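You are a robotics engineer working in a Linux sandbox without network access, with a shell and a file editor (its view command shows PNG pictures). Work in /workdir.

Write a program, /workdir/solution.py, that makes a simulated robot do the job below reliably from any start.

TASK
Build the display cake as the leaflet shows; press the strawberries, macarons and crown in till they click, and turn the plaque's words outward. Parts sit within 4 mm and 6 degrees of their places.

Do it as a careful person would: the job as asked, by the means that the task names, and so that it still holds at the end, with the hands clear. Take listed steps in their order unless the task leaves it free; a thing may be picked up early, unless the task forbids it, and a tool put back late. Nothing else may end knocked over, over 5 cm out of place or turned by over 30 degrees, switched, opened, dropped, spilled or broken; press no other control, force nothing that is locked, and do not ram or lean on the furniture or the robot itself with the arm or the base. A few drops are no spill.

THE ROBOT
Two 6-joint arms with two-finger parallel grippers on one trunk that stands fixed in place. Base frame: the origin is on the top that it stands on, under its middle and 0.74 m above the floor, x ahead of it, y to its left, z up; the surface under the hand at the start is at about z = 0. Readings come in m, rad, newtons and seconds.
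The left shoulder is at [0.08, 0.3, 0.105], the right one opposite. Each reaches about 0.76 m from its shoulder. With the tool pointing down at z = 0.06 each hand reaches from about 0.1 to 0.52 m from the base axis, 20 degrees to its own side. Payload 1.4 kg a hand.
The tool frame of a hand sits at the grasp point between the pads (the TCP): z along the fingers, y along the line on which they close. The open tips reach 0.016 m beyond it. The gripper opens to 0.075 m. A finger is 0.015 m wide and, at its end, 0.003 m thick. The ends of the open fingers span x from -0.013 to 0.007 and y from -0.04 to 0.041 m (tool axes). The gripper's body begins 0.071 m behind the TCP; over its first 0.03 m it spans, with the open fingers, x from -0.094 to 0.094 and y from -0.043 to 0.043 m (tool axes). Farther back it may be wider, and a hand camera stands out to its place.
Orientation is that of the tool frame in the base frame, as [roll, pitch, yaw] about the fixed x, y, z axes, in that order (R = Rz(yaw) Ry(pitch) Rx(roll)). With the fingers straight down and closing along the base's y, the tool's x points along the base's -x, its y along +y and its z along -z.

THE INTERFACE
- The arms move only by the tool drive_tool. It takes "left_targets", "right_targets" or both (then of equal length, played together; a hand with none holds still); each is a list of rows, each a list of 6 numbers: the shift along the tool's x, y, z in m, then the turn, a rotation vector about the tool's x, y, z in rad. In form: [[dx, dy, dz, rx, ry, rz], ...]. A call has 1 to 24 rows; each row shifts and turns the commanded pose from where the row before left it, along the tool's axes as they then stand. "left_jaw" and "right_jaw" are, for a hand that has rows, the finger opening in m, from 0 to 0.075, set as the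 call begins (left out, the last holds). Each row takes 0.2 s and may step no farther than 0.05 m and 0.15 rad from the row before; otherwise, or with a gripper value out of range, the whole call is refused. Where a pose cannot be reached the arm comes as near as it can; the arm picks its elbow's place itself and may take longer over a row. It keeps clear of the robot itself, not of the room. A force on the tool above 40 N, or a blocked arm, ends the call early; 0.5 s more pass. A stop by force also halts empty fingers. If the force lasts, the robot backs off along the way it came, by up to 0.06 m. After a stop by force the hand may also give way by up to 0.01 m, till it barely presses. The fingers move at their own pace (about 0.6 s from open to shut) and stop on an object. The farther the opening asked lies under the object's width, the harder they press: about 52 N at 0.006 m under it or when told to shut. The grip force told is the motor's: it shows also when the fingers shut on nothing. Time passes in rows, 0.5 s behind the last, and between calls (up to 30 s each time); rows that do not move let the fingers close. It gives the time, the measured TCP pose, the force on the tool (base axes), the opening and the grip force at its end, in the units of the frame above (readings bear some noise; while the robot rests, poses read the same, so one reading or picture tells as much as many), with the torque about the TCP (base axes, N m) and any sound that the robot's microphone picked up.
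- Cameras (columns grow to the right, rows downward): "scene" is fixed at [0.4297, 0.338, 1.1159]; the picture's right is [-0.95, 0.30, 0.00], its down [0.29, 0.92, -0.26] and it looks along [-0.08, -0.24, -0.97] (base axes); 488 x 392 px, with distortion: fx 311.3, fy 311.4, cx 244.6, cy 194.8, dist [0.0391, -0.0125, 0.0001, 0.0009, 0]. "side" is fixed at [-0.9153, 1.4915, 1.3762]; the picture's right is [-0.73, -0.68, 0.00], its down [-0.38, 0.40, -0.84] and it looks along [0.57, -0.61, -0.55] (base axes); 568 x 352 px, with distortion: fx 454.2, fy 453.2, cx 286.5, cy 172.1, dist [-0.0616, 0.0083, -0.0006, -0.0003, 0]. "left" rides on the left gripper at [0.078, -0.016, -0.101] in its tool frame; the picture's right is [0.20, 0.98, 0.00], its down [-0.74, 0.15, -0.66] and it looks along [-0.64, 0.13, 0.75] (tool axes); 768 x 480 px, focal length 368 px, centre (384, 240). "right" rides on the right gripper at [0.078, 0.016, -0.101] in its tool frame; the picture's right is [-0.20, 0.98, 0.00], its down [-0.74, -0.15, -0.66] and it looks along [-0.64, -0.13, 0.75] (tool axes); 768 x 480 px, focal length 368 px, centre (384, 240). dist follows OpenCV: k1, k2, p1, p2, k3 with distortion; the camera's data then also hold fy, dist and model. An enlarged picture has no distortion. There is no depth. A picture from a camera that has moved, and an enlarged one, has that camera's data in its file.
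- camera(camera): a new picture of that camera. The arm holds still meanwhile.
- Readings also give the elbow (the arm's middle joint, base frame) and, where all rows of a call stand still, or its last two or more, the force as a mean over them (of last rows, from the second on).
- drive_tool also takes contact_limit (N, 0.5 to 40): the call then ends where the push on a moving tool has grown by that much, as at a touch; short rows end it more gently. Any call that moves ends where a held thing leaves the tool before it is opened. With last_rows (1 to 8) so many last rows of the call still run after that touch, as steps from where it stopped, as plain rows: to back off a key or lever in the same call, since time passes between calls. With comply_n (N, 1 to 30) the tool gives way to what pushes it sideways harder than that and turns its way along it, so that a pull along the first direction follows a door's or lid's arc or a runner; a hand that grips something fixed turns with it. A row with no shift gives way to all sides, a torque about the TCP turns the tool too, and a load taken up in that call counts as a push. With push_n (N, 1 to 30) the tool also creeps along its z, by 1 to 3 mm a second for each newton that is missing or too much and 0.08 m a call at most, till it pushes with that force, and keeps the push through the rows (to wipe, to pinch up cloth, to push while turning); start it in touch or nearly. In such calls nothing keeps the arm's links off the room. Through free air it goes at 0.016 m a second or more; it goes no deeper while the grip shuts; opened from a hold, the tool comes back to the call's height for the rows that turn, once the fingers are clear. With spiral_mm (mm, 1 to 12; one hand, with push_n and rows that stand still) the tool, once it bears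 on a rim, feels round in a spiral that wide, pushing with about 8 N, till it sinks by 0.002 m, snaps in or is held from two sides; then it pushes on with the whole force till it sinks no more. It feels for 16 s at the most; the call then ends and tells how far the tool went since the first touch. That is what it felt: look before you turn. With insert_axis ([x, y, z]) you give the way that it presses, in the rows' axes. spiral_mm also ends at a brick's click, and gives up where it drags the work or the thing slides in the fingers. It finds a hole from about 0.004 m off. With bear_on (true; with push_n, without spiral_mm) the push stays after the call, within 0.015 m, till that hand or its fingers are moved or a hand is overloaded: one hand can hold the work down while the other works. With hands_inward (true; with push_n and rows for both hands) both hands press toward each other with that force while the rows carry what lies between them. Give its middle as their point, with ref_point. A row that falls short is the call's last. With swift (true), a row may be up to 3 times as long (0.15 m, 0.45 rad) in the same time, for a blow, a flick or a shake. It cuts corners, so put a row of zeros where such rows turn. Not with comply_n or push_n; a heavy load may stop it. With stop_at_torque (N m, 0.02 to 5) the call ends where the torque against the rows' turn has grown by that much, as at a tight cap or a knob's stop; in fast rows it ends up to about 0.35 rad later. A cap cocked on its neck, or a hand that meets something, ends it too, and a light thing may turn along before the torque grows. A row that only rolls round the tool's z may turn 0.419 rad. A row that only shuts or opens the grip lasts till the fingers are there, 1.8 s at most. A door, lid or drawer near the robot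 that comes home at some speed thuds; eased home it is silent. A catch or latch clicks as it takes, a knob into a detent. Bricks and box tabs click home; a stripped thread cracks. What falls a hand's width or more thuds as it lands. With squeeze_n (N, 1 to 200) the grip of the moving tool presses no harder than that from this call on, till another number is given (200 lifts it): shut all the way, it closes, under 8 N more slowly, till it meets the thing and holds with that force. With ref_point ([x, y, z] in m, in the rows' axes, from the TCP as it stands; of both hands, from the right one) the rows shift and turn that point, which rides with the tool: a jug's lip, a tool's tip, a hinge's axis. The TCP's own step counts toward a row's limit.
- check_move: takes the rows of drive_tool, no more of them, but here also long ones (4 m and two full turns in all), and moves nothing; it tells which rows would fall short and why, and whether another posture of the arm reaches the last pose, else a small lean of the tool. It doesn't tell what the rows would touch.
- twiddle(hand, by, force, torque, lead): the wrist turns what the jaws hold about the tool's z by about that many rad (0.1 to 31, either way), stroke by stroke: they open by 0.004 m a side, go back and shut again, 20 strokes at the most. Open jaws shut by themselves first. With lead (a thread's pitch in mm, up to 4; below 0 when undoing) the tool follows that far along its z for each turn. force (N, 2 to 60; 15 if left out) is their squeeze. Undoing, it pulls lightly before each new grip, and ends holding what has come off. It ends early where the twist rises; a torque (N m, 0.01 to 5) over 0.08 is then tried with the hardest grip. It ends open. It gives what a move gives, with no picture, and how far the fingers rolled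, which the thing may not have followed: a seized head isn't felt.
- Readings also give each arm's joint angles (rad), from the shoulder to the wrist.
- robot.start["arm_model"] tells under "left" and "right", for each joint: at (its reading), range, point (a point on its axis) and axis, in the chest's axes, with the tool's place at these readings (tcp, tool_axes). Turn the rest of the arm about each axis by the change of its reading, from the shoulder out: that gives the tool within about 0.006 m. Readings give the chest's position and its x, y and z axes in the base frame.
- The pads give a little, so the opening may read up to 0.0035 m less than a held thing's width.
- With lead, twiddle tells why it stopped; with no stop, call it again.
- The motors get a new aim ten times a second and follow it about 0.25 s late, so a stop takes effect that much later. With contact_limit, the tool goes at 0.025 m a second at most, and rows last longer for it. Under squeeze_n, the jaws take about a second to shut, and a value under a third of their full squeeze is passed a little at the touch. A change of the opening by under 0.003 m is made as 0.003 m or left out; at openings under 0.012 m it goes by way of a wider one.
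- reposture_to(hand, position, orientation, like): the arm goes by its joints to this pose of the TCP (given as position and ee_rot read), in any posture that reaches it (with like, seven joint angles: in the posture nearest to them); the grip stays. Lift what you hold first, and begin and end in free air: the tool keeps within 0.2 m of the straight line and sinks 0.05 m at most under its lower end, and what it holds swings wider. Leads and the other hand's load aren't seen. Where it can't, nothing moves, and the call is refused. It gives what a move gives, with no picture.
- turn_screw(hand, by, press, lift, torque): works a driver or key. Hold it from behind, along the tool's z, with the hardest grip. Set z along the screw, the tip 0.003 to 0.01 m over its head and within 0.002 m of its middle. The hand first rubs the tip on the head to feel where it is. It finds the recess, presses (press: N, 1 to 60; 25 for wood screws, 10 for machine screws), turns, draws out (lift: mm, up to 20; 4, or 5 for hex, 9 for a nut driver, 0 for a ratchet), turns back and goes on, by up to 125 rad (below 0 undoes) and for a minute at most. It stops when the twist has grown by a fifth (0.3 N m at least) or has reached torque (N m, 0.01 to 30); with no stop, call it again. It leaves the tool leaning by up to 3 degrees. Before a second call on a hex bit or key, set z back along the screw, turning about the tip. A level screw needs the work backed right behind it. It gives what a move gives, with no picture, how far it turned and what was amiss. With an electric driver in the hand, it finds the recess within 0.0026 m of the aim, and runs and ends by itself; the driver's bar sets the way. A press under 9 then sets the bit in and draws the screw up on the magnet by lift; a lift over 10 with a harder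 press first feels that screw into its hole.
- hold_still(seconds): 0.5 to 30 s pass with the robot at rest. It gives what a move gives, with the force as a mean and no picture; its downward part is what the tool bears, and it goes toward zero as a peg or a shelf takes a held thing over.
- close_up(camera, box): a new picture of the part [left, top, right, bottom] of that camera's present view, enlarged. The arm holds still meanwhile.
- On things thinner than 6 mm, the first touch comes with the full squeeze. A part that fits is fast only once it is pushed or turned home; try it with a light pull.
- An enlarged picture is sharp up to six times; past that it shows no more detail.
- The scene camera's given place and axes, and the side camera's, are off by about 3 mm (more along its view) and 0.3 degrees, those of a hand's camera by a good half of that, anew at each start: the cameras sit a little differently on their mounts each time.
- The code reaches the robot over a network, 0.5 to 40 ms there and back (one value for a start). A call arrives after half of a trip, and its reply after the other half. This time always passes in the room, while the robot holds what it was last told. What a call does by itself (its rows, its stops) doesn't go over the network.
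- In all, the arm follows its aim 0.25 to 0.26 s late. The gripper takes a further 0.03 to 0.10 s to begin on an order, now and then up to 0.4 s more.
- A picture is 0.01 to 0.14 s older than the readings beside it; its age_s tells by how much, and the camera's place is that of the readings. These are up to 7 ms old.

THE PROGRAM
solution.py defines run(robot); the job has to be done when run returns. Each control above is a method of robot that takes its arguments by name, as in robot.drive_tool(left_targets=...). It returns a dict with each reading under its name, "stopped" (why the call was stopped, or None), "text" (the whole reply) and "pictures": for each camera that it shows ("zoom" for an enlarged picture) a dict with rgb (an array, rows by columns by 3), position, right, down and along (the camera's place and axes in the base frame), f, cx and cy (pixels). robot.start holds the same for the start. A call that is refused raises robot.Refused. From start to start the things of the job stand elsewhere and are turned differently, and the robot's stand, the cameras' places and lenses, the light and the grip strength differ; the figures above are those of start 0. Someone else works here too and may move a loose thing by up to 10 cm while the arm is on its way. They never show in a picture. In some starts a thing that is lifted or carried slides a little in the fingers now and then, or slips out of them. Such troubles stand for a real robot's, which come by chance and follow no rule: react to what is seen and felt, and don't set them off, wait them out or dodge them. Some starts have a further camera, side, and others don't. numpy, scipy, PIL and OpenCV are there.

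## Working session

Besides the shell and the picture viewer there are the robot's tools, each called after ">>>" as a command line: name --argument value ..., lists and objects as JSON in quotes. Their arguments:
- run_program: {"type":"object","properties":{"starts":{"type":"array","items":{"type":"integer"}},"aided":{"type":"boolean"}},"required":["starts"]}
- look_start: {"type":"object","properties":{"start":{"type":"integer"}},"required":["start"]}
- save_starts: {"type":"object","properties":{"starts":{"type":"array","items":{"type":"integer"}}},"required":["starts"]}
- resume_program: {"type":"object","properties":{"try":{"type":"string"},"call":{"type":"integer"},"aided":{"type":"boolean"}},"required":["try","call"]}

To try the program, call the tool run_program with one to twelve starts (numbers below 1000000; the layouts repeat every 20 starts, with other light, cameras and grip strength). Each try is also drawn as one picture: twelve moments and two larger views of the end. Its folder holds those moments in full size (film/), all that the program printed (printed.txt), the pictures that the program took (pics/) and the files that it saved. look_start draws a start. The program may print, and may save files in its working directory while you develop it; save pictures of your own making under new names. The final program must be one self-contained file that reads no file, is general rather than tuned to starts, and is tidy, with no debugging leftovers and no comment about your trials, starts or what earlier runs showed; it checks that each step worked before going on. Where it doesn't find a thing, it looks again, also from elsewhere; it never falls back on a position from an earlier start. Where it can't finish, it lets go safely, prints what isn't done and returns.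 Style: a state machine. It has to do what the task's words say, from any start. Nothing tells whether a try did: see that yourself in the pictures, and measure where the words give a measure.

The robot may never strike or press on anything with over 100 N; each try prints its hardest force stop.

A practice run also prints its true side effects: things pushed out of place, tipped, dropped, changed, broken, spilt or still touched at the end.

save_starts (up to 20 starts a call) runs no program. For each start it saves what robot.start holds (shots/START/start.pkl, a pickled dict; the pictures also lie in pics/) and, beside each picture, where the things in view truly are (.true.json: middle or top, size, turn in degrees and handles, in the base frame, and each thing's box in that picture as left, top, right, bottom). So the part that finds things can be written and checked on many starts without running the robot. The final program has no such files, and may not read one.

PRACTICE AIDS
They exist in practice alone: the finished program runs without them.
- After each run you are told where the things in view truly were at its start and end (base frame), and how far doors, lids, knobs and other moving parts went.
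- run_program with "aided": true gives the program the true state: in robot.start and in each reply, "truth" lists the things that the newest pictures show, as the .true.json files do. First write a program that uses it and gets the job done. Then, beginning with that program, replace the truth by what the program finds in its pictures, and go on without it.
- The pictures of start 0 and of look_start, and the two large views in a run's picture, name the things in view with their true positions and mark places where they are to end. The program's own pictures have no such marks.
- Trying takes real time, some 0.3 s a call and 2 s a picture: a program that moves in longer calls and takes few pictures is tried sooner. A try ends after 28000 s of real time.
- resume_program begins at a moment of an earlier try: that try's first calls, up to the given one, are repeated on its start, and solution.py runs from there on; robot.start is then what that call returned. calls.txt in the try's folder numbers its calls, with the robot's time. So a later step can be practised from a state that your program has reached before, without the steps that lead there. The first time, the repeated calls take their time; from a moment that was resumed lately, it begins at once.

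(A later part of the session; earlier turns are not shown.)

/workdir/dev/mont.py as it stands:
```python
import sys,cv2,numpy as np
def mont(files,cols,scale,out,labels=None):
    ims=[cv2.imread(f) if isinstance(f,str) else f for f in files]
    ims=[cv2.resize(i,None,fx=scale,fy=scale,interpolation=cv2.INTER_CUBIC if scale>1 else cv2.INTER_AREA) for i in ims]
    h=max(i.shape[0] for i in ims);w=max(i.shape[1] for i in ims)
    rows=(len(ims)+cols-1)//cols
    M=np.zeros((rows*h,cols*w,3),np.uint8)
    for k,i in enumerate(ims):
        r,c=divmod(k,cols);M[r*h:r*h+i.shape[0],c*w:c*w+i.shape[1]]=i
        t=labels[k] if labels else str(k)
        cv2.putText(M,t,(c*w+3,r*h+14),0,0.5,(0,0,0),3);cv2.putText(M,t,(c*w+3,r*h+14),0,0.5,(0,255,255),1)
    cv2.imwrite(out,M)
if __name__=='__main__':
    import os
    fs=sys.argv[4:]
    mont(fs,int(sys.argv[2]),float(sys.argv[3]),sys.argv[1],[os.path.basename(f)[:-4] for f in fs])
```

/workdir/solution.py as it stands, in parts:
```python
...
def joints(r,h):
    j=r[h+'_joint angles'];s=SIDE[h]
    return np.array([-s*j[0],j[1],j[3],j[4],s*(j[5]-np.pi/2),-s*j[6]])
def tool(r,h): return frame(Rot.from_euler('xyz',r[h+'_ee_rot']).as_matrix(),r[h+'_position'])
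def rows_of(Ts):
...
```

View /workdir/view/a.png

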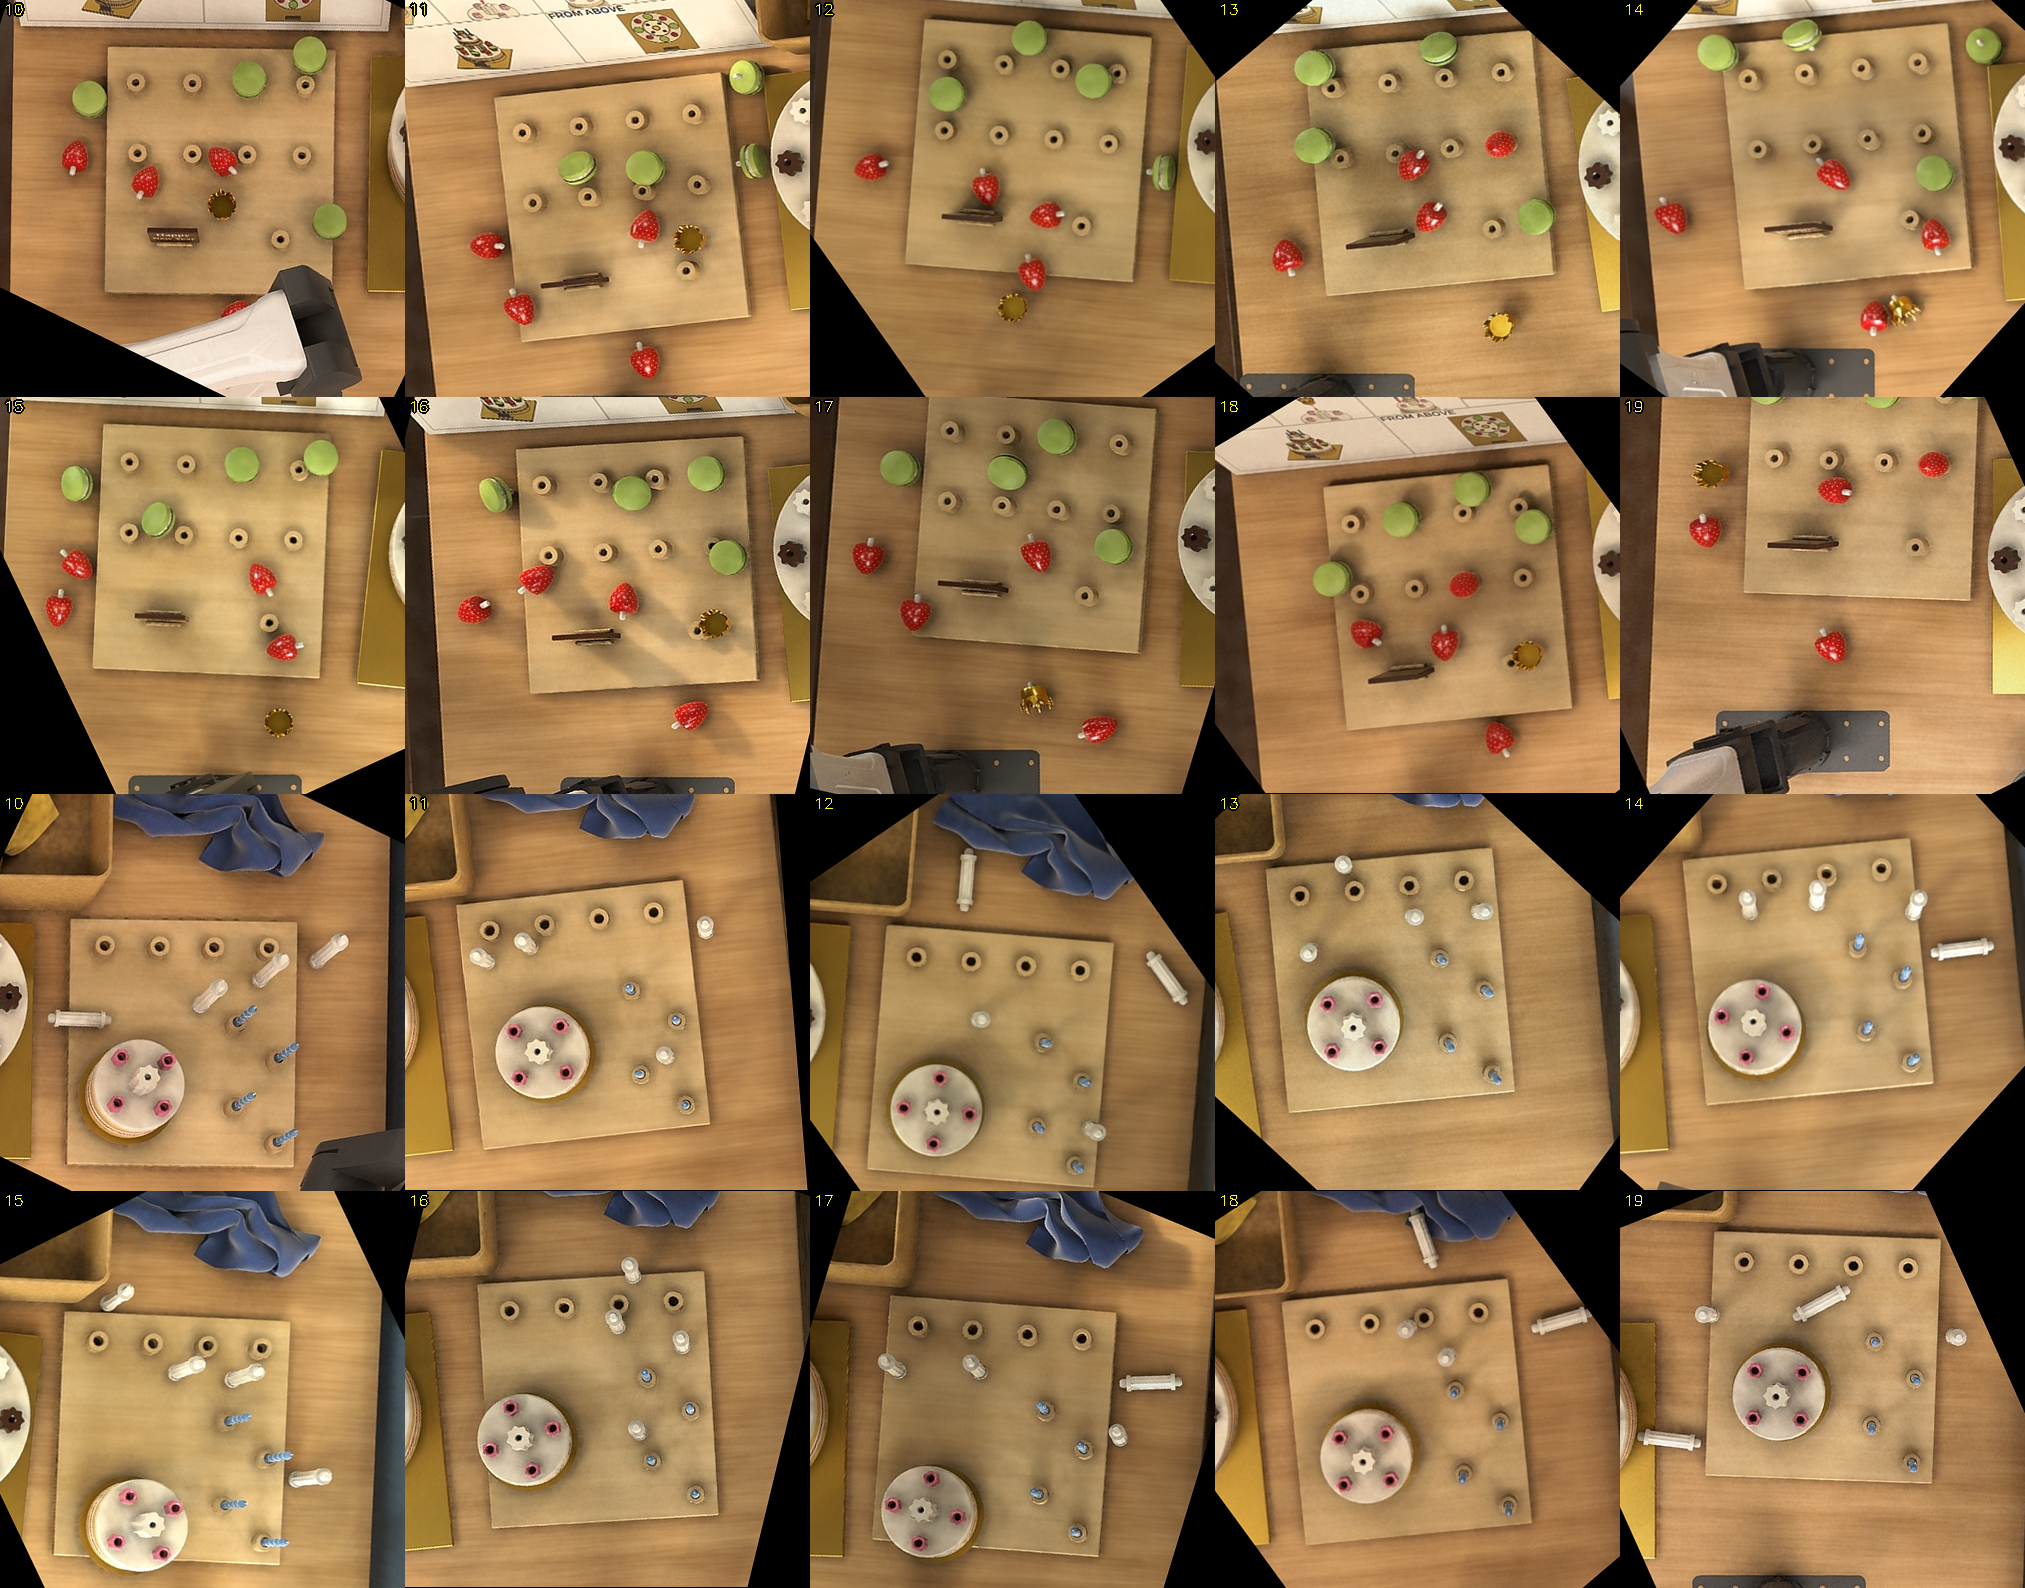

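```bash
cd /workdir; mkdir -p src; cat > src/a_geometry.py <<'E'
import cv2
import numpy as np
from scipy import ndimage
from scipy.optimize import least_squares
from scipy.spatial.transform import Rotation

# ---------------------------------------------------------------- geometry

UP = np.array([0.0, 0.0, 1.0])
HANDS = ("left", "right")
SIDE = {"left": 1.0, "right": -1.0}
OTHER = {"left": "right", "right": "left"}


def rot(axis, angle):
    """Rotation matrices about a coordinate axis; angle may be an array."""
    angle = np.asarray(angle, float)
    i, j = (axis + 1) % 3, (axis + 2) % 3
    R = np.zeros(angle.shape + (3, 3))
    R[..., axis, axis] = 1
    R[..., i, i] = R[..., j, j] = np.cos(angle)
    R[..., j, i] = np.sin(angle)
    R[..., i, j] = -np.sin(angle)
    return R


def frame(R=np.eye(3), p=np.zeros(3)):
    R, p = np.asarray(R, float), np.asarray(p, float)
    T = np.zeros(np.broadcast_shapes(R.shape[:-2], p.shape[:-1]) + (4, 4))
    T[..., :3, :3], T[..., :3, 3], T[..., 3, 3] = R, p, 1
    return T


def inverse(T):
    Rt = np.swapaxes(T[..., :3, :3], -1, -2)
    return frame(Rt, -(Rt @ T[..., :3, 3:])[..., 0])


def apply(T, points):
    """Points (n, 3) or one point, carried by one pose or by a stack of poses."""
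    points = np.asarray(points, float)
    if points.ndim == 1:
        return T[..., :3, :3] @ points + T[..., :3, 3]
    return points @ np.swapaxes(T[..., :3, :3], -1, -2) + T[..., None, :3, 3]


def shifted(T, step):
    """Poses moved by a step given in base axes."""
    T = T.copy()
    T[..., :3, 3] += step
    return T


def unit(v):
    v = np.asarray(v, float)
    return v / np.maximum(np.linalg.norm(v, axis=-1, keepdims=True), 1e-12)


def turn(rotvec):
    return Rotation.from_rotvec(np.array(rotvec, float)).as_matrix()


def rotvec(R):
    return Rotation.from_matrix(R).as_rotvec()


def angle_between(a, b):
    return np.arccos(np.clip(np.sum(unit(a) * unit(b), axis=-1), -1, 1))


def swing(a, b):
    """The smallest rotation that takes direction a to direction b."""
    axis = np.cross(a, b)
    if np.linalg.norm(axis) < 1e-9:
        axis = np.cross(a, [0.6, 0.8, 0.01])
    return turn(unit(axis) * angle_between(a, b))


def axis_frame(position, axis):
    return frame(swing(UP, axis), position)


def nudged(T, x):
    """A pose shifted by x[:3] and turned about its own origin by x[3:], both in outer axes."""
    return frame(turn(x[3:6]) @ T[:3, :3], T[:3, 3] + x[:3])


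def difference(A, B):
    """The six numbers that nudge pose B onto pose A."""
    return np.r_[A[:3, 3] - B[:3, 3], rotvec(A[:3, :3] @ B[:3, :3].T)]


def yaw_of(T):
    return np.arctan2(T[1, 0], T[0, 0])


def ring(radius, count, start=0.0, z=0.0):
    a = start + 2 * np.pi * np.arange(count) / count
    return np.c_[radius * np.cos(a), radius * np.sin(a), np.full(count, z)]


# ---------------------------------------------------------------- kinematics
# Joint vectors are (yaw, shoulder, elbow, wrist pitch, wrist yaw, roll), alike for both arms.

UPPER_ARM, FOREARM, WRIST_LINK = 0.264, np.array([0.245, 0.0, 0.06]), 0.074
WRIST_IN_TOOL = np.array([-0.044, 0.0, -0.1663])
TOOL_AT_ZERO = np.array([[0.0, 0, 1], [0, 1, 0], [-1, 0, 0]])
JOINT_LOW = np.array([-2.2, -1.535, 0.035, -1.535, -1.535, -2.059])
JOINT_HIGH = np.array([2.2, 2.059, 3.054, 1.535, 1.535, 2.059])


def arm_base(hand):
    return np.array([0.06, 0.3 * SIDE[hand], 0.105])


def link_frames(hand, q):
    """Frames of the upper arm, the forearm, the wrist link and the tool."""
    q = np.asarray(q, float)
    yaw = rot(2, q[..., 0])
    upper = frame(yaw @ rot(1, q[..., 1]), arm_base(hand) + yaw @ [0.02, 0, 0])
    fore = frame(yaw @ rot(1, q[..., 1] + q[..., 2] - np.pi / 2), apply(upper, [0, 0, UPPER_ARM]))
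    wrist = frame(fore[..., :3, :3] @ rot(1, q[..., 3]), apply(fore, FOREARM))
    R = wrist[..., :3, :3] @ rot(2, q[..., 4]) @ rot(0, q[..., 5]) @ TOOL_AT_ZERO
    return upper, fore, wrist, frame(R, apply(wrist, [WRIST_LINK, 0, 0]) - R @ WRIST_IN_TOOL)


def forward(hand, q):
    return link_frames(hand, q)[3]


def joints_for(hand, T):
    """Joint vectors for tool poses; NaN where the pose is out of reach."""
    R = T[..., :3, :3]
    w = T[..., :3, 3] + R @ WRIST_IN_TOOL - arm_base(hand)
    yaw = np.arctan2(w[..., 1], w[..., 0])
    M = rot(2, -yaw) @ R @ TOOL_AT_ZERO.T
    pitch = np.arctan2(-M[..., 2, 0], M[..., 0, 0])
    r = np.hypot(w[..., 0], w[..., 1]) - 0.02 - WRIST_LINK * np.cos(pitch)
    z = w[..., 2] + WRIST_LINK * np.sin(pitch)
    chord = np.linalg.norm(FOREARM)
    c = (r * r + z * z - UPPER_ARM ** 2 - chord ** 2) / (2 * UPPER_ARM * chord)
    bend = np.arccos(np.where(np.abs(c) < 1, c, np.nan))
    shoulder = np.arctan2(r, z) - np.arctan2(chord * np.sin(bend), UPPER_ARM + chord * np.cos(bend))
    elbow = bend + np.arctan2(FOREARM[2], FOREARM[0])
    return np.stack([yaw, shoulder, elbow, pitch - shoulder - elbow + np.pi / 2,
                     np.arcsin(np.clip(M[..., 1, 0], -1, 1)), np.arctan2(-M[..., 1, 2], M[..., 1, 1])], -1)


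def joint_room(q):
    """The least distance (rad) from a joint's end, a stretched elbow or the wrist's singularity."""
    room = np.minimum(q - JOINT_LOW, JOINT_HIGH - q)
    room[..., 2] = np.minimum(room[..., 2], q[..., 2] - 0.5)
    room[..., 4] -= 0.2
    return np.nan_to_num(room.min(-1), nan=-1.0)


def read_joints(reply, hand):
    j, s = reply[hand + "_joint angles"], SIDE[hand]
    return np.array([-s * j[0], j[1], j[3], j[4], s * (j[5] - np.pi / 2), -s * j[6]])


def read_tool(reply, hand):
    return frame(Rotation.from_euler("xyz", reply[hand + "_ee_rot"]).as_matrix(), reply[hand + "_position"])


# ---------------------------------------------------------------- the robot's shape, as spheres

# Along the finger: z, least x, most x, thickness.
FINGER_OUTLINE = np.array([[15.5, -5, 7, 3], [0, -17, 7, 5], [-10, -25, 7, 7], [-20, -34, 7, 11], [-30, -44, 7, 15],
                           [-40, -56, 7, 20], [-50, -76, 8, 25], [-56, -95, 8, 28], [-71, -95, 8, 28]]) / 1000


def finger_spheres():
    """Spheres (x, y, z, radius) filling one finger whose pad is the plane y = 0."""
    spheres = []
    for z in np.array([14, 11, 7.5, 3.5, -1, -6, -12, -19, -27, -36, -46, -60]) / 1000:
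        low, high, thick = (np.interp(-z, -FINGER_OUTLINE[:, 0], FINGER_OUTLINE[:, k]) for k in (1, 2, 3))
        r = thick / 2
        count = int(np.clip(np.ceil((high - low - thick) / max(1.3 * thick, 0.005)) + 1, 3, 5))
        spheres += [(x, r, z, r * 1.1) for x in np.linspace(low + r, high - r, count)]
    return np.array(spheres)


FINGER = finger_spheres()
PALM = np.array([(x, y, -0.078, 0.016) for x in (-0.081, -0.056, -0.031, -0.005) for y in (-0.03, 0, 0.03)]
                + [(-0.044, 0, z, 0.033) for z in (-0.103, -0.135, -0.166)] + [(-0.078, 0, -0.098, 0.02)])


def hand_spheres(hand, opening):
    y = -0.016 * SIDE[hand]
    stalk = [(x, y * (x + 0.044) / 0.129, -0.122 + 0.11 * x, 0.009) for x in (-0.005, 0.012, 0.029, 0.046, 0.063)]
    finger = FINGER + [0, opening / 2, 0, 0]
    return np.vstack([finger, finger * [1, -1, 1, 1], PALM, stalk, [(0.085, 1.1 * y, -0.11, 0.019)]])


LINK_SPHERES = (np.array([(0, 0, z, r) for z, r in ((0.09, 0.04), (0.15, 0.04), (0.21, 0.045), (0.264, 0.052))]),
                np.array([(x, 0, 0.06, r) for x, r in ((0.02, 0.048), (0.08, 0.04), (0.135, 0.036), (0.19, 0.036),
                                                      (0.245, 0.042))]),
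                np.array([(0.03, 0, 0.035, 0.035), (0.074, 0, 0.05, 0.042)]))


def arm_spheres(hand, q, opening, load=None):
    """Centres (..., n, 3) and radii of the hand, its load and, last, the links."""
    frames = link_frames(hand, q)
    carried = hand_spheres(hand, opening) if load is None else np.vstack([hand_spheres(hand, opening), load])
    groups = [(frames[3], carried)] + list(zip(frames, LINK_SPHERES))
    return (np.concatenate([apply(T, s[:, :3]) for T, s in groups], -2),
            np.concatenate([s[:, 3] for _, s in groups]))
E
cat > dev/collect1.py <<'E'
import pickle
def rows_of(Ts):
    D=inverse(Ts[:-1])@Ts[1:]
    return np.c_[D[:,:3,3],rotvec(D[:,:3,:3])]
def jpath(h,q0,q1,nmin=1):
    for n in range(nmin,200):
        R=rows_of(forward(h,np.linspace(q0,q1,n+1)))
        if np.linalg.norm(R[:,:3],axis=1).max()<0.045 and np.linalg.norm(R[:,3:],axis=1).max()<0.14: return R.tolist()
def camT(p): return frame(np.c_[p['right'],p['down'],p['along']],p['position'])
class Bot:
    def __init__(s,robot):
        s.robot=robot;s.r=robot.start;s.q={h:read_joints(s.r,h) for h in SIDE};s.jaw={h:0.075 for h in SIDE}
        s.mount={h:inverse(read_tool(s.r,h))@camT(s.r['pictures'][h]) for h in SIDE}
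    def goq(s,jaw=None,**t):
        n=max(len(jpath(h,s.q[h],np.array(q,float))) for h,q in t.items())
        rows={h:jpath(h,s.q[h],np.array(q,float),n) for h,q in t.items()}
        for i in range(0,n,24):
            kw={h+'_targets':v[i:i+24] for h,v in rows.items()}
            if jaw is not None: kw.update({h+'_jaw':jaw for h in rows})
            s.r=s.robot.drive_tool(**kw)
            if s.r['stopped'] or 'reach' in s.r['text']: print('STOP',s.r['text'])
        for h,q in t.items():
            s.q[h]=np.array(q,float)
def run(robot):
    b=Bot(robot);rng=np.random.default_rng(1)
    C=np.array(robot.start['truth'][0]['centre']);C[2]=0.07
    def safe(h,q):
        P,r=arm_spheres(h,q,0.075)
        ok=(P[...,2]-r>0.125)&((P[...,0]+r<C[0]+0.15+0.3*P[...,2])|(P[...,1]+r<C[1])|(P[...,2]-r>0.36))&(np.hypot(P[...,0],P[...,1])-r>0.06)
        ok&=(np.hypot(P[...,0]-0.06,P[...,1]+0.3*SIDE[h])-r>0.2)
        ok[...,:-11]&=np.hypot(P[...,:-11,0]-0.06,P[...,:-11,1]-0.3*SIDE[h])-r[:-11]>0.1
        return ok.all(-1)&(joint_room(q)>0.06)
    park={h:np.array([1.9*SIDE[h],-0.3,1.7,0.9,0,0]) for h in SIDE}
    b.goq(**{h:np.r_[b.q[h][0],-0.3,1.7,0.9,0,0] for h in SIDE})
    data=[]
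    for h in HANDS:
        b.goq(**{OTHER[h]:park[OTHER[h]]})
        b.goq(**{h:np.array([-0.3*SIDE[h],-0.3,1.7,0.9,0,0])})
        Q=rng.uniform(JOINT_LOW,JOINT_HIGH,(400000,6));Q[:,0]=rng.uniform(-1.6,0.5,len(Q))*SIDE[h]
        Tc=forward(h,Q)@b.mount[h];c=apply(inverse(Tc),C);u=c[:,0]/c[:,2];v=c[:,1]/c[:,2]
        ok=(c[:,2]>0.18)&(c[:,2]<0.45)&(abs(u)<0.5)&(v>-0.42)&(v<-0.25)&(unit(Tc[:,:3,3]-C)[:,2]>0.45)
        Q=Q[ok];Q=Q[safe(h,Q)];print(h,len(Q))
        n=0
        for q in Q:
            if n>=30: break
            if not safe(h,np.linspace(b.q[h],q,25)).all(): continue
            b.goq(**{h:q});n+=1
            p=robot.camera(camera=h)['pictures'][h]
            data.append(dict(hand=h,cmd=q,reply={k:v for k,v in b.r.items() if k not in('pictures','truth')},pic=p))
        for q in Q:
            if safe(h,np.linspace(b.q[h],q,25)).all() and safe(h,np.linspace(q,[-0.3*SIDE[h],-0.3,1.7,0.9,0,0],25)).all():
                b.goq(**{h:q});break
        b.goq(**{h:np.array([-0.3*SIDE[h],-0.3,1.7,0.9,0,0])})
    pickle.dump((data,robot.start['truth'],b.mount),open('calib.pkl','wb'))
E
cat src/a_geometry.py dev/collect1.py > solution.py
```

```text
(no output)
```

>>> run_program --starts '[0,8,4]' --aided true

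```text
start 0: the program ran to its end; ended at 215 s after 133 calls; force stops 0; side effects: none; picture: runs/007_start0/film.png
truly, at the start (base frame, m): display cake middle [0.334, 0.028, 0.039], turned -97.0 degrees; cake pillar middle [0.529, -0.27, 0.009], turned 85.0 degrees; cake pillar middle [0.429, -0.25, 0.046], turned -112.0 degrees; cake pillar middle [0.391, -0.392, 0.046], turned 78.0 degrees; cake pillar middle [0.374, -0.239, 0.046], turned -36.0 degrees; upper tier middle [0.259, -0.208, 0.051], turned -57.0 degrees; model candle middle [0.362, -0.322, 0.039], turned -94.0 degrees; model candle middle [0.224, -0.359, 0.039], turned -94.0 degrees; greeting plaque middle [0.312, 0.372, 0.03], turned -94.0 degrees; model strawberry middle [0.275, 0.383, 0.023], turned -105.0 degrees; model macaron middle [0.469, 0.374, 0.025], turned -84.0 degrees; model strawberry middle [0.21, 0.339, 0.014], turned -156.0 degrees; model macaron middle [0.39, 0.156, 0.018], turned -130.0 degrees; model strawberry middle [0.3, 0.295, 0.024], turned -151.0 degrees; model macaron middle [0.454, 0.298, 0.025], turned 102.0 degrees; model strawberry middle [0.42, 0.537, 0.014], turned 9.0 degrees
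truly, at the end (base frame, m): display cake middle [0.334, 0.028, 0.039], turned -97.0 degrees; cake pillar middle [0.529, -0.27, 0.009], turned 85.0 degrees; cake pillar middle [0.429, -0.25, 0.046], turned -112.0 degrees; cake pillar middle [0.391, -0.392, 0.046], turned 78.0 degrees; cake pillar middle [0.374, -0.239, 0.046], turned -36.0 degrees; upper tier middle [0.259, -0.208, 0.051], turned -57.0 degrees; model candle middle [0.362, -0.322, 0.039], turned -94.0 degrees; model candle middle [0.224, -0.359, 0.039], turned -94.0 degrees; greeting plaque middle [0.312, 0.372, 0.03], turned -94.0 degrees; model strawberry middle [0.275, 0.383, 0.023], turned -105.0 degrees; model macaron middle [0.469, 0.374, 0.025], turned -84.0 degrees; model strawberry middle [0.21, 0.339, 0.014], turned -156.0 degrees; model macaron middle [0.39, 0.156, 0.018], turned -130.0 degrees; model strawberry middle [0.3, 0.295, 0.024], turned -151.0 degrees; model macaron middle [0.454, 0.298, 0.025], turned 102.0 degrees; model strawberry middle [0.42, 0.537, 0.014], turned 9.0 degrees
left 131
right 166

start 8: the program ran to its end; ended at 232 s after 134 calls; force stops 0; side effects: none; picture: runs/007_start8/film.png
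truly, at the start (base frame, m): display cake middle [0.328, -0.108, 0.039], turned -96.0 degrees; cake pillar middle [0.483, -0.324, 0.009], turned -89.0 degrees; cake pillar middle [0.393, -0.36, 0.046], turned 71.0 degrees; cake pillar middle [0.326, -0.51, 0.046], turned 83.0 degrees; cake pillar middle [0.426, -0.559, 0.036], turned 98.0 degrees; upper tier middle [0.271, -0.341, 0.051], turned -129.0 degrees; model candle middle [0.311, -0.456, 0.039], turned -96.0 degrees; model candle middle [0.267, -0.498, 0.039], turned -96.0 degrees; model candle middle [0.217, -0.446, 0.039], turned -96.0 degrees; model candle middle [0.172, -0.488, 0.039], turned -96.0 degrees; greeting plaque middle [0.285, 0.239, 0.03], turned -96.0 degrees; model strawberry middle [0.259, 0.287, 0.024], turned 26.0 degrees; model macaron middle [0.438, 0.316, 0.013], turned -48.0 degrees; model strawberry middle [0.303, 0.349, 0.014], turned 1.0 degrees; model macaron middle [0.432, 0.019, 0.018], turned 176.0 degrees; model strawberry middle [0.358, 0.351, 0.013], turned 41.0 degrees
truly, at the end (base frame, m): display cake middle [0.328, -0.108, 0.039], turned -96.0 degrees; cake pillar middle [0.483, -0.324, 0.009], turned -89.0 degrees; cake pillar middle [0.393, -0.36, 0.046], turned 71.0 degrees; cake pillar middle [0.326, -0.51, 0.046], turned 83.0 degrees; cake pillar middle [0.426, -0.559, 0.036], turned 98.0 degrees; upper tier middle [0.271, -0.341, 0.051], turned -129.0 degrees; model candle middle [0.311, -0.456, 0.039], turned -96.0 degrees; model candle middle [0.267, -0.498, 0.039], turned -96.0 degrees; model candle middle [0.217, -0.446, 0.039], turned -96.0 degrees; model candle middle [0.172, -0.488, 0.039], turned -96.0 degrees; greeting plaque middle [0.285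, 0.239, 0.03], turned -96.0 degrees; model strawberry middle [0.259, 0.287, 0.024], turned 26.0 degrees; model macaron middle [0.438, 0.316, 0.013], turned -48.0 degrees; model strawberry middle [0.303, 0.349, 0.014], turned 1.0 degrees; model macaron middle [0.432, 0.019, 0.018], turned 176.0 degrees; model strawberry middle [0.358, 0.351, 0.013], turned 41.0 degrees
left 144
right 81

start 4: the program ran to its end; ended at 226 s after 134 calls; force stops 0; side effects: none; picture: runs/007_start4/film.png
truly, at the start (base frame, m): display cake middle [0.326, 0.118, 0.039], turned -85.0 degrees; cake pillar middle [0.427, -0.278, 0.046], turned 85.0 degrees; cake pillar middle [0.375, -0.258, 0.046], turned 57.0 degrees; cake pillar middle [0.484, -0.16, 0.046], turned 1.0 degrees; cake pillar middle [0.37, -0.323, 0.036], turned 17.0 degrees; upper tier middle [0.347, -0.115, 0.051], turned 122.0 degrees; model candle middle [0.378, -0.227, 0.039], turned -85.0 degrees; model candle middle [0.343, -0.278, 0.039], turned -85.0 degrees; greeting plaque middle [0.215, 0.449, 0.03], turned -85.0 degrees; model strawberry middle [0.188, 0.469, 0.023], turned -18.0 degrees; model macaron middle [0.413, 0.516, 0.025], turned -108.0 degrees; model strawberry middle [0.27, 0.465, 0.023], turned 16.0 degrees; model macaron middle [0.348, 0.438, 0.025], turned -178.0 degrees; model strawberry middle [0.25, 0.569, 0.014], turned 111.0 degrees; model macaron middle [0.397, 0.383, 0.027], turned -85.0 degrees; model strawberry middle [0.12, 0.371, 0.013], turned -82.0 degrees
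truly, at the end (base frame, m): display cake middle [0.326, 0.118, 0.039], turned -85.0 degrees; cake pillar middle [0.427, -0.278, 0.046], turned 85.0 degrees; cake pillar middle [0.375, -0.258, 0.046], turned 57.0 degrees; cake pillar middle [0.484, -0.16, 0.046], turned 1.0 degrees; cake pillar middle [0.37, -0.323, 0.036], turned 17.0 degrees; upper tier middle [0.347, -0.115, 0.051], turned 122.0 degrees; greeting plaque middle [0.215, 0.449, 0.03], turned -85.0 degrees; model strawberry middle [0.188, 0.469, 0.023], turned -18.0 degrees; model macaron middle [0.413, 0.516, 0.025], turned -108.0 degrees; model strawberry middle [0.27, 0.465, 0.023], turned 16.0 degrees; model macaron middle [0.348, 0.438, 0.025], turned -178.0 degrees; model strawberry middle [0.25, 0.569, 0.014], turned 111.0 degrees; model macaron middle [0.397, 0.383, 0.027], turned -85.0 degrees; model strawberry middle [0.12, 0.371, 0.013], turned -82.0 degrees; model macaron middle [0.398, 0.289, 0.025], turned -107.0 degrees; model crown middle [0.212, 0.386, 0.026], turned 27.0 degrees
left 88
right 165
```

```bash
cd /workdir; R=runs/007_start0; cat runs/007*/printed.txt | head -20; python3 dev/mont.py view/a.png 5 0.5 $(ls $R/pics/*.png | grep -v 000_ | sed -n '1,10p;31,40p')
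```

```text
left 131
right 166
left 88
right 165
left 144
right 81
```

View /workdir/view/a.png

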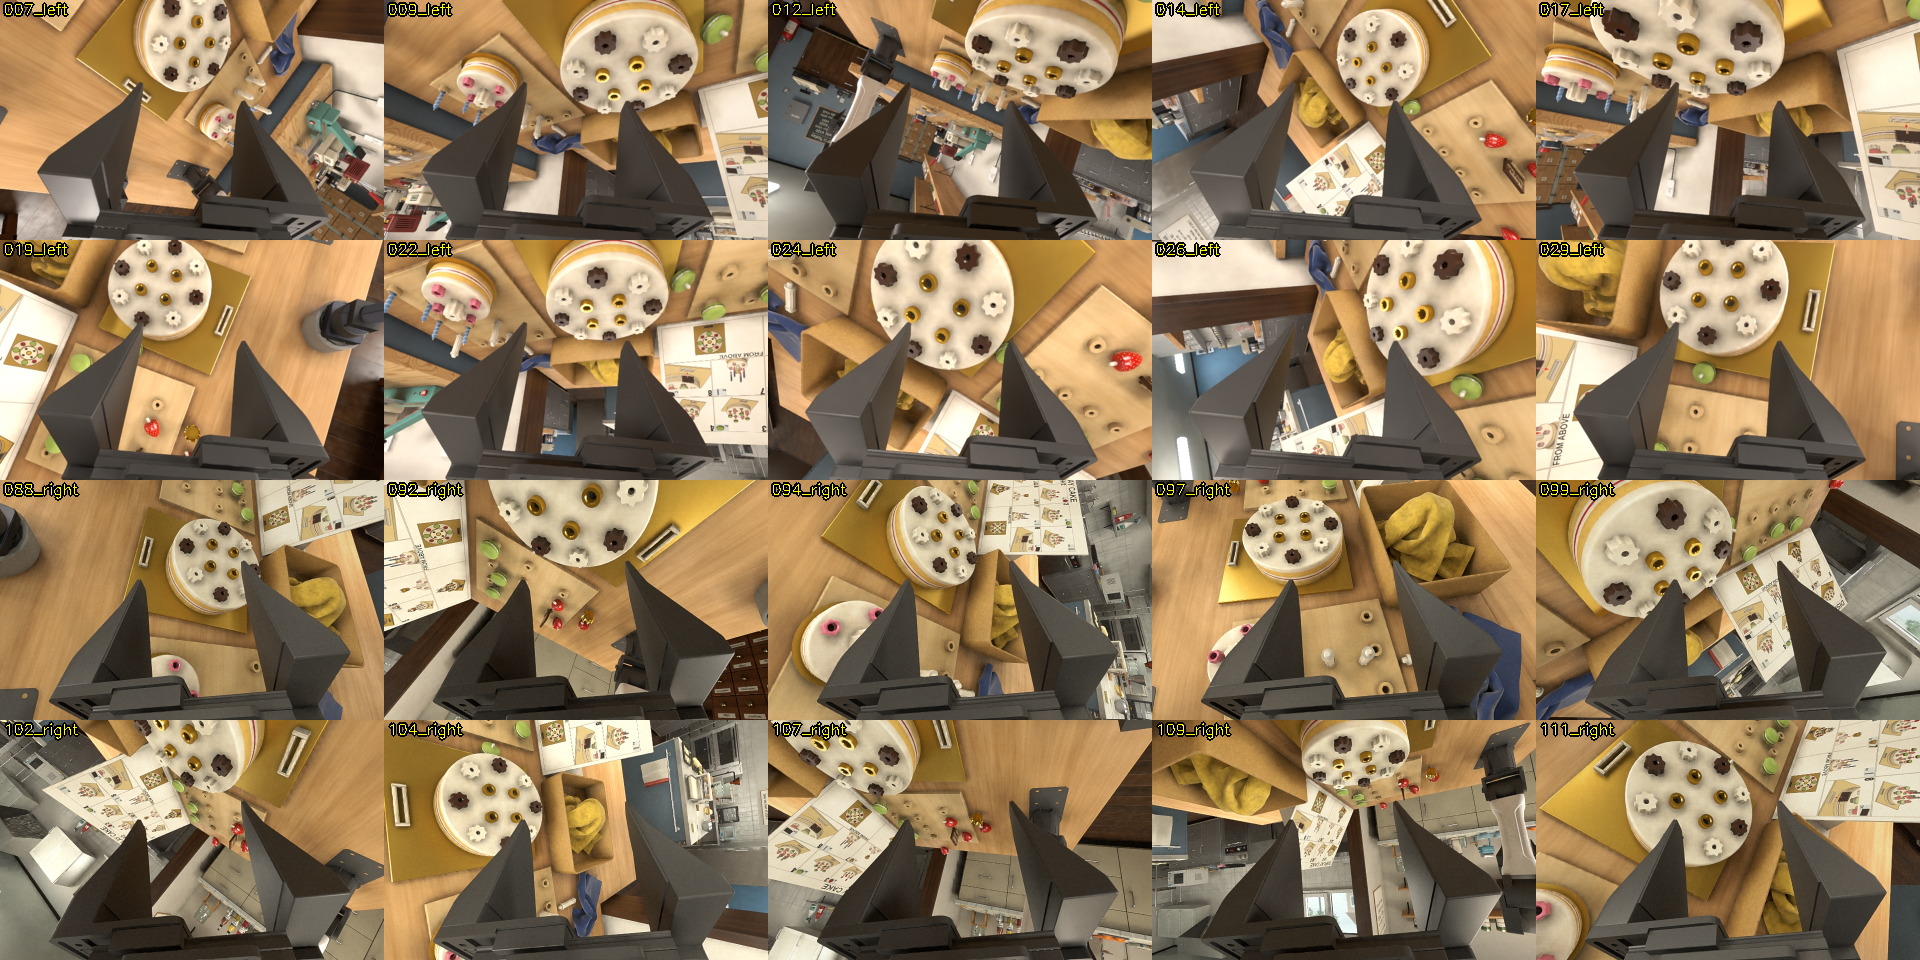

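```bash
cd /workdir
python3 - <<'E'
s=open('dev/collect1.py').read()
head=s[:s.index('def run(robot)')]
open('dev/bot.py','w').write(head)
E
cat > dev/collect2.py <<'E'
def run(robot):
    b=Bot(robot);rng=np.random.default_rng(1)
    C=np.array(robot.start['truth'][0]['centre']);C[2]=0.07
    Tk=frame(rot(2,np.radians(-6)),[C[0],C[1],0])
    def safe(h,q):
        P,r=arm_spheres(h,q,0.075)
        low=np.where((P[...,0]<0.15),0.05,0.11)
        ok=(P[...,2]-r>low)&((P[...,0]+r<C[0]+0.15+0.3*P[...,2])|(P[...,1]+r<C[1])|(P[...,2]-r>0.36))&(np.hypot(P[...,0],P[...,1])-r>0.06)
        ok&=(np.hypot(P[...,0]-0.06,P[...,1]+0.3*SIDE[h])-r>0.2)
        ok[...,:-11]&=np.hypot(P[...,:-11,0]-0.06,P[...,:-11,1]-0.3*SIDE[h])-r[:-11]>0.08
        return ok.all(-1)&(joint_room(q)>0.06)
    park={h:np.array([1.9*SIDE[h],-0.3,1.7,0.9,0,0]) for h in SIDE}
    b.goq(**{h:np.r_[b.q[h][0],-0.3,1.7,0.9,0,0] for h in SIDE})
    data=[]
    jobs={'left':[('straw',[0.259,0.287,0.024],0.06),('macedge',[0.432,0.019,0.018],0.06),('mac',[0.295,0.035,0.025],0.06),('crown',[0.262,0.17,0.026],0.06),('plaque',[0.285,0.239,0.03],0.08),('holder',apply(Tk,[-0.118,0,0.015]),0.08)],
          'right':[('pillar',[0.393,-0.36,0.046],0.09),('pillarl',[0.483,-0.324,0.009],0.09),('tier',[0.271,-0.341,0.051],0.13),('candle',[0.217,-0.446,0.039],0.08),('cream',apply(Tk,[-0.035,-0.055,0.07]),0.06),('gold',apply(Tk,[0,-0.025,0.07]),0.06),('cake',apply(Tk,[0.02,0,0.05]),0.2)]}
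    for h in HANDS:
        home=np.array([0,-0.3,1.7,0.9,0,0])
        b.goq(**{OTHER[h]:park[OTHER[h]]})
        b.goq(**{h:home})
        Q=rng.uniform(JOINT_LOW,JOINT_HIGH,(600000,6));Q[:,0]=rng.uniform(-1.6,1.0,len(Q))*SIDE[h];Q[:,1]=rng.uniform(-1.2,1.2,len(Q))
        Tc=forward(h,Q)@b.mount[h]
        for name,X,size in jobs[h]:
            X=np.array(X)
            c=apply(inverse(Tc),X);u=c[:,0]/c[:,2];v=c[:,1]/c[:,2];el=unit(Tc[:,:3,3]-X)[:,2]
            ok=np.nonzero((c[:,2]>0.14)&(c[:,2]<0.36)&(abs(u)<0.4)&(v>-0.42)&(v<-0.3))[0]
            ok=ok[safe(h,Q[ok])]
            for sign in (1,-1):
                for i in ok[np.argsort(sign*el[ok]+0.3*c[ok,2])]:
                    if safe(h,np.linspace(home,Q[i],20)).all():break
                if not safe(h,np.linspace(b.q[h],Q[i],25)).all(): b.goq(**{h:home})
                b.goq(**{h:Q[i]})
                p=robot.camera(camera=h)['pictures'][h]
                x=apply(inverse(camT(p)),X);uu=384+368.5*x[0]/x[2];vv=240+368.5*x[1]/x[2];hh=max(368.5*(size+0.05)/x[2]/2,40);ww=hh*1.6
                uu=np.clip(uu,ww,768-ww);vv=np.clip(vv,hh,480-hh)
                z=robot.close_up(camera=h,box=[int(uu-ww),int(vv-hh),int(uu+ww),int(vv+hh)])['pictures']['zoom']
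                data.append(dict(name=name,hand=h,cmd=Q[i],reply={k:v for k,v in b.r.items() if k not in('pictures','truth')},pic=p,zoom=z,X=X))
        b.goq(**{h:home})
    pickle.dump((data,robot.start['truth'],b.mount),open('geo.pkl','wb'))
E
cat src/a_geometry.py dev/bot.py dev/collect2.py > solution.py
```

```text
(no output)
```

>>> run_program --starts '[8]' --aided true

```text
start 8: the program ran to its end; ended at 171 s after 105 calls; force stops 0; side effects: none; picture: runs/008_start8/film.png
truly, at the start (base frame, m): display cake middle [0.328, -0.108, 0.039], turned -96.0 degrees; cake pillar middle [0.483, -0.324, 0.009], turned -89.0 degrees; cake pillar middle [0.393, -0.36, 0.046], turned 71.0 degrees; cake pillar middle [0.326, -0.51, 0.046], turned 83.0 degrees; cake pillar middle [0.426, -0.559, 0.036], turned 98.0 degrees; upper tier middle [0.271, -0.341, 0.051], turned -129.0 degrees; model candle middle [0.311, -0.456, 0.039], turned -96.0 degrees; model candle middle [0.267, -0.498, 0.039], turned -96.0 degrees; model candle middle [0.217, -0.446, 0.039], turned -96.0 degrees; model candle middle [0.172, -0.488, 0.039], turned -96.0 degrees; greeting plaque middle [0.285, 0.239, 0.03], turned -96.0 degrees; model strawberry middle [0.259, 0.287, 0.024], turned 26.0 degrees; model macaron middle [0.438, 0.316, 0.013], turned -48.0 degrees; model strawberry middle [0.303, 0.349, 0.014], turned 1.0 degrees; model macaron middle [0.432, 0.019, 0.018], turned 176.0 degrees; model strawberry middle [0.358, 0.351, 0.013], turned 41.0 degrees
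truly, at the end (base frame, m): display cake middle [0.328, -0.108, 0.039], turned -96.0 degrees; cake pillar middle [0.483, -0.324, 0.009], turned -89.0 degrees; cake pillar middle [0.393, -0.36, 0.046], turned 71.0 degrees; cake pillar middle [0.326, -0.51, 0.046], turned 83.0 degrees; cake pillar middle [0.426, -0.559, 0.036], turned 98.0 degrees; upper tier middle [0.271, -0.341, 0.051], turned -129.0 degrees; model candle middle [0.311, -0.456, 0.039], turned -96.0 degrees; model candle middle [0.267, -0.498, 0.039], turned -96.0 degrees; model candle middle [0.217, -0.446, 0.039], turned -96.0 degrees; model candle middle [0.172, -0.488, 0.039], turned -96.0 degrees; greeting plaque middle [0.285, 0.239, 0.03], turned -96.0 degrees; model strawberry middle [0.259, 0.287, 0.024], turned 26.0 degrees; model macaron middle [0.438, 0.316, 0.013], turned -48.0 degrees; model strawberry middle [0.303, 0.349, 0.014], turned 1.0 degrees; model macaron middle [0.432, 0.019, 0.018], turned 176.0 degrees; model strawberry middle [0.358, 0.351, 0.013], turned 41.0 degrees
```

```bash
cd /workdir; R=runs/008_start8; python3 dev/mont.py view/a.png 5 0.5 $(ls $R/pics/*zoom.png)
```

```text
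(no output)
```

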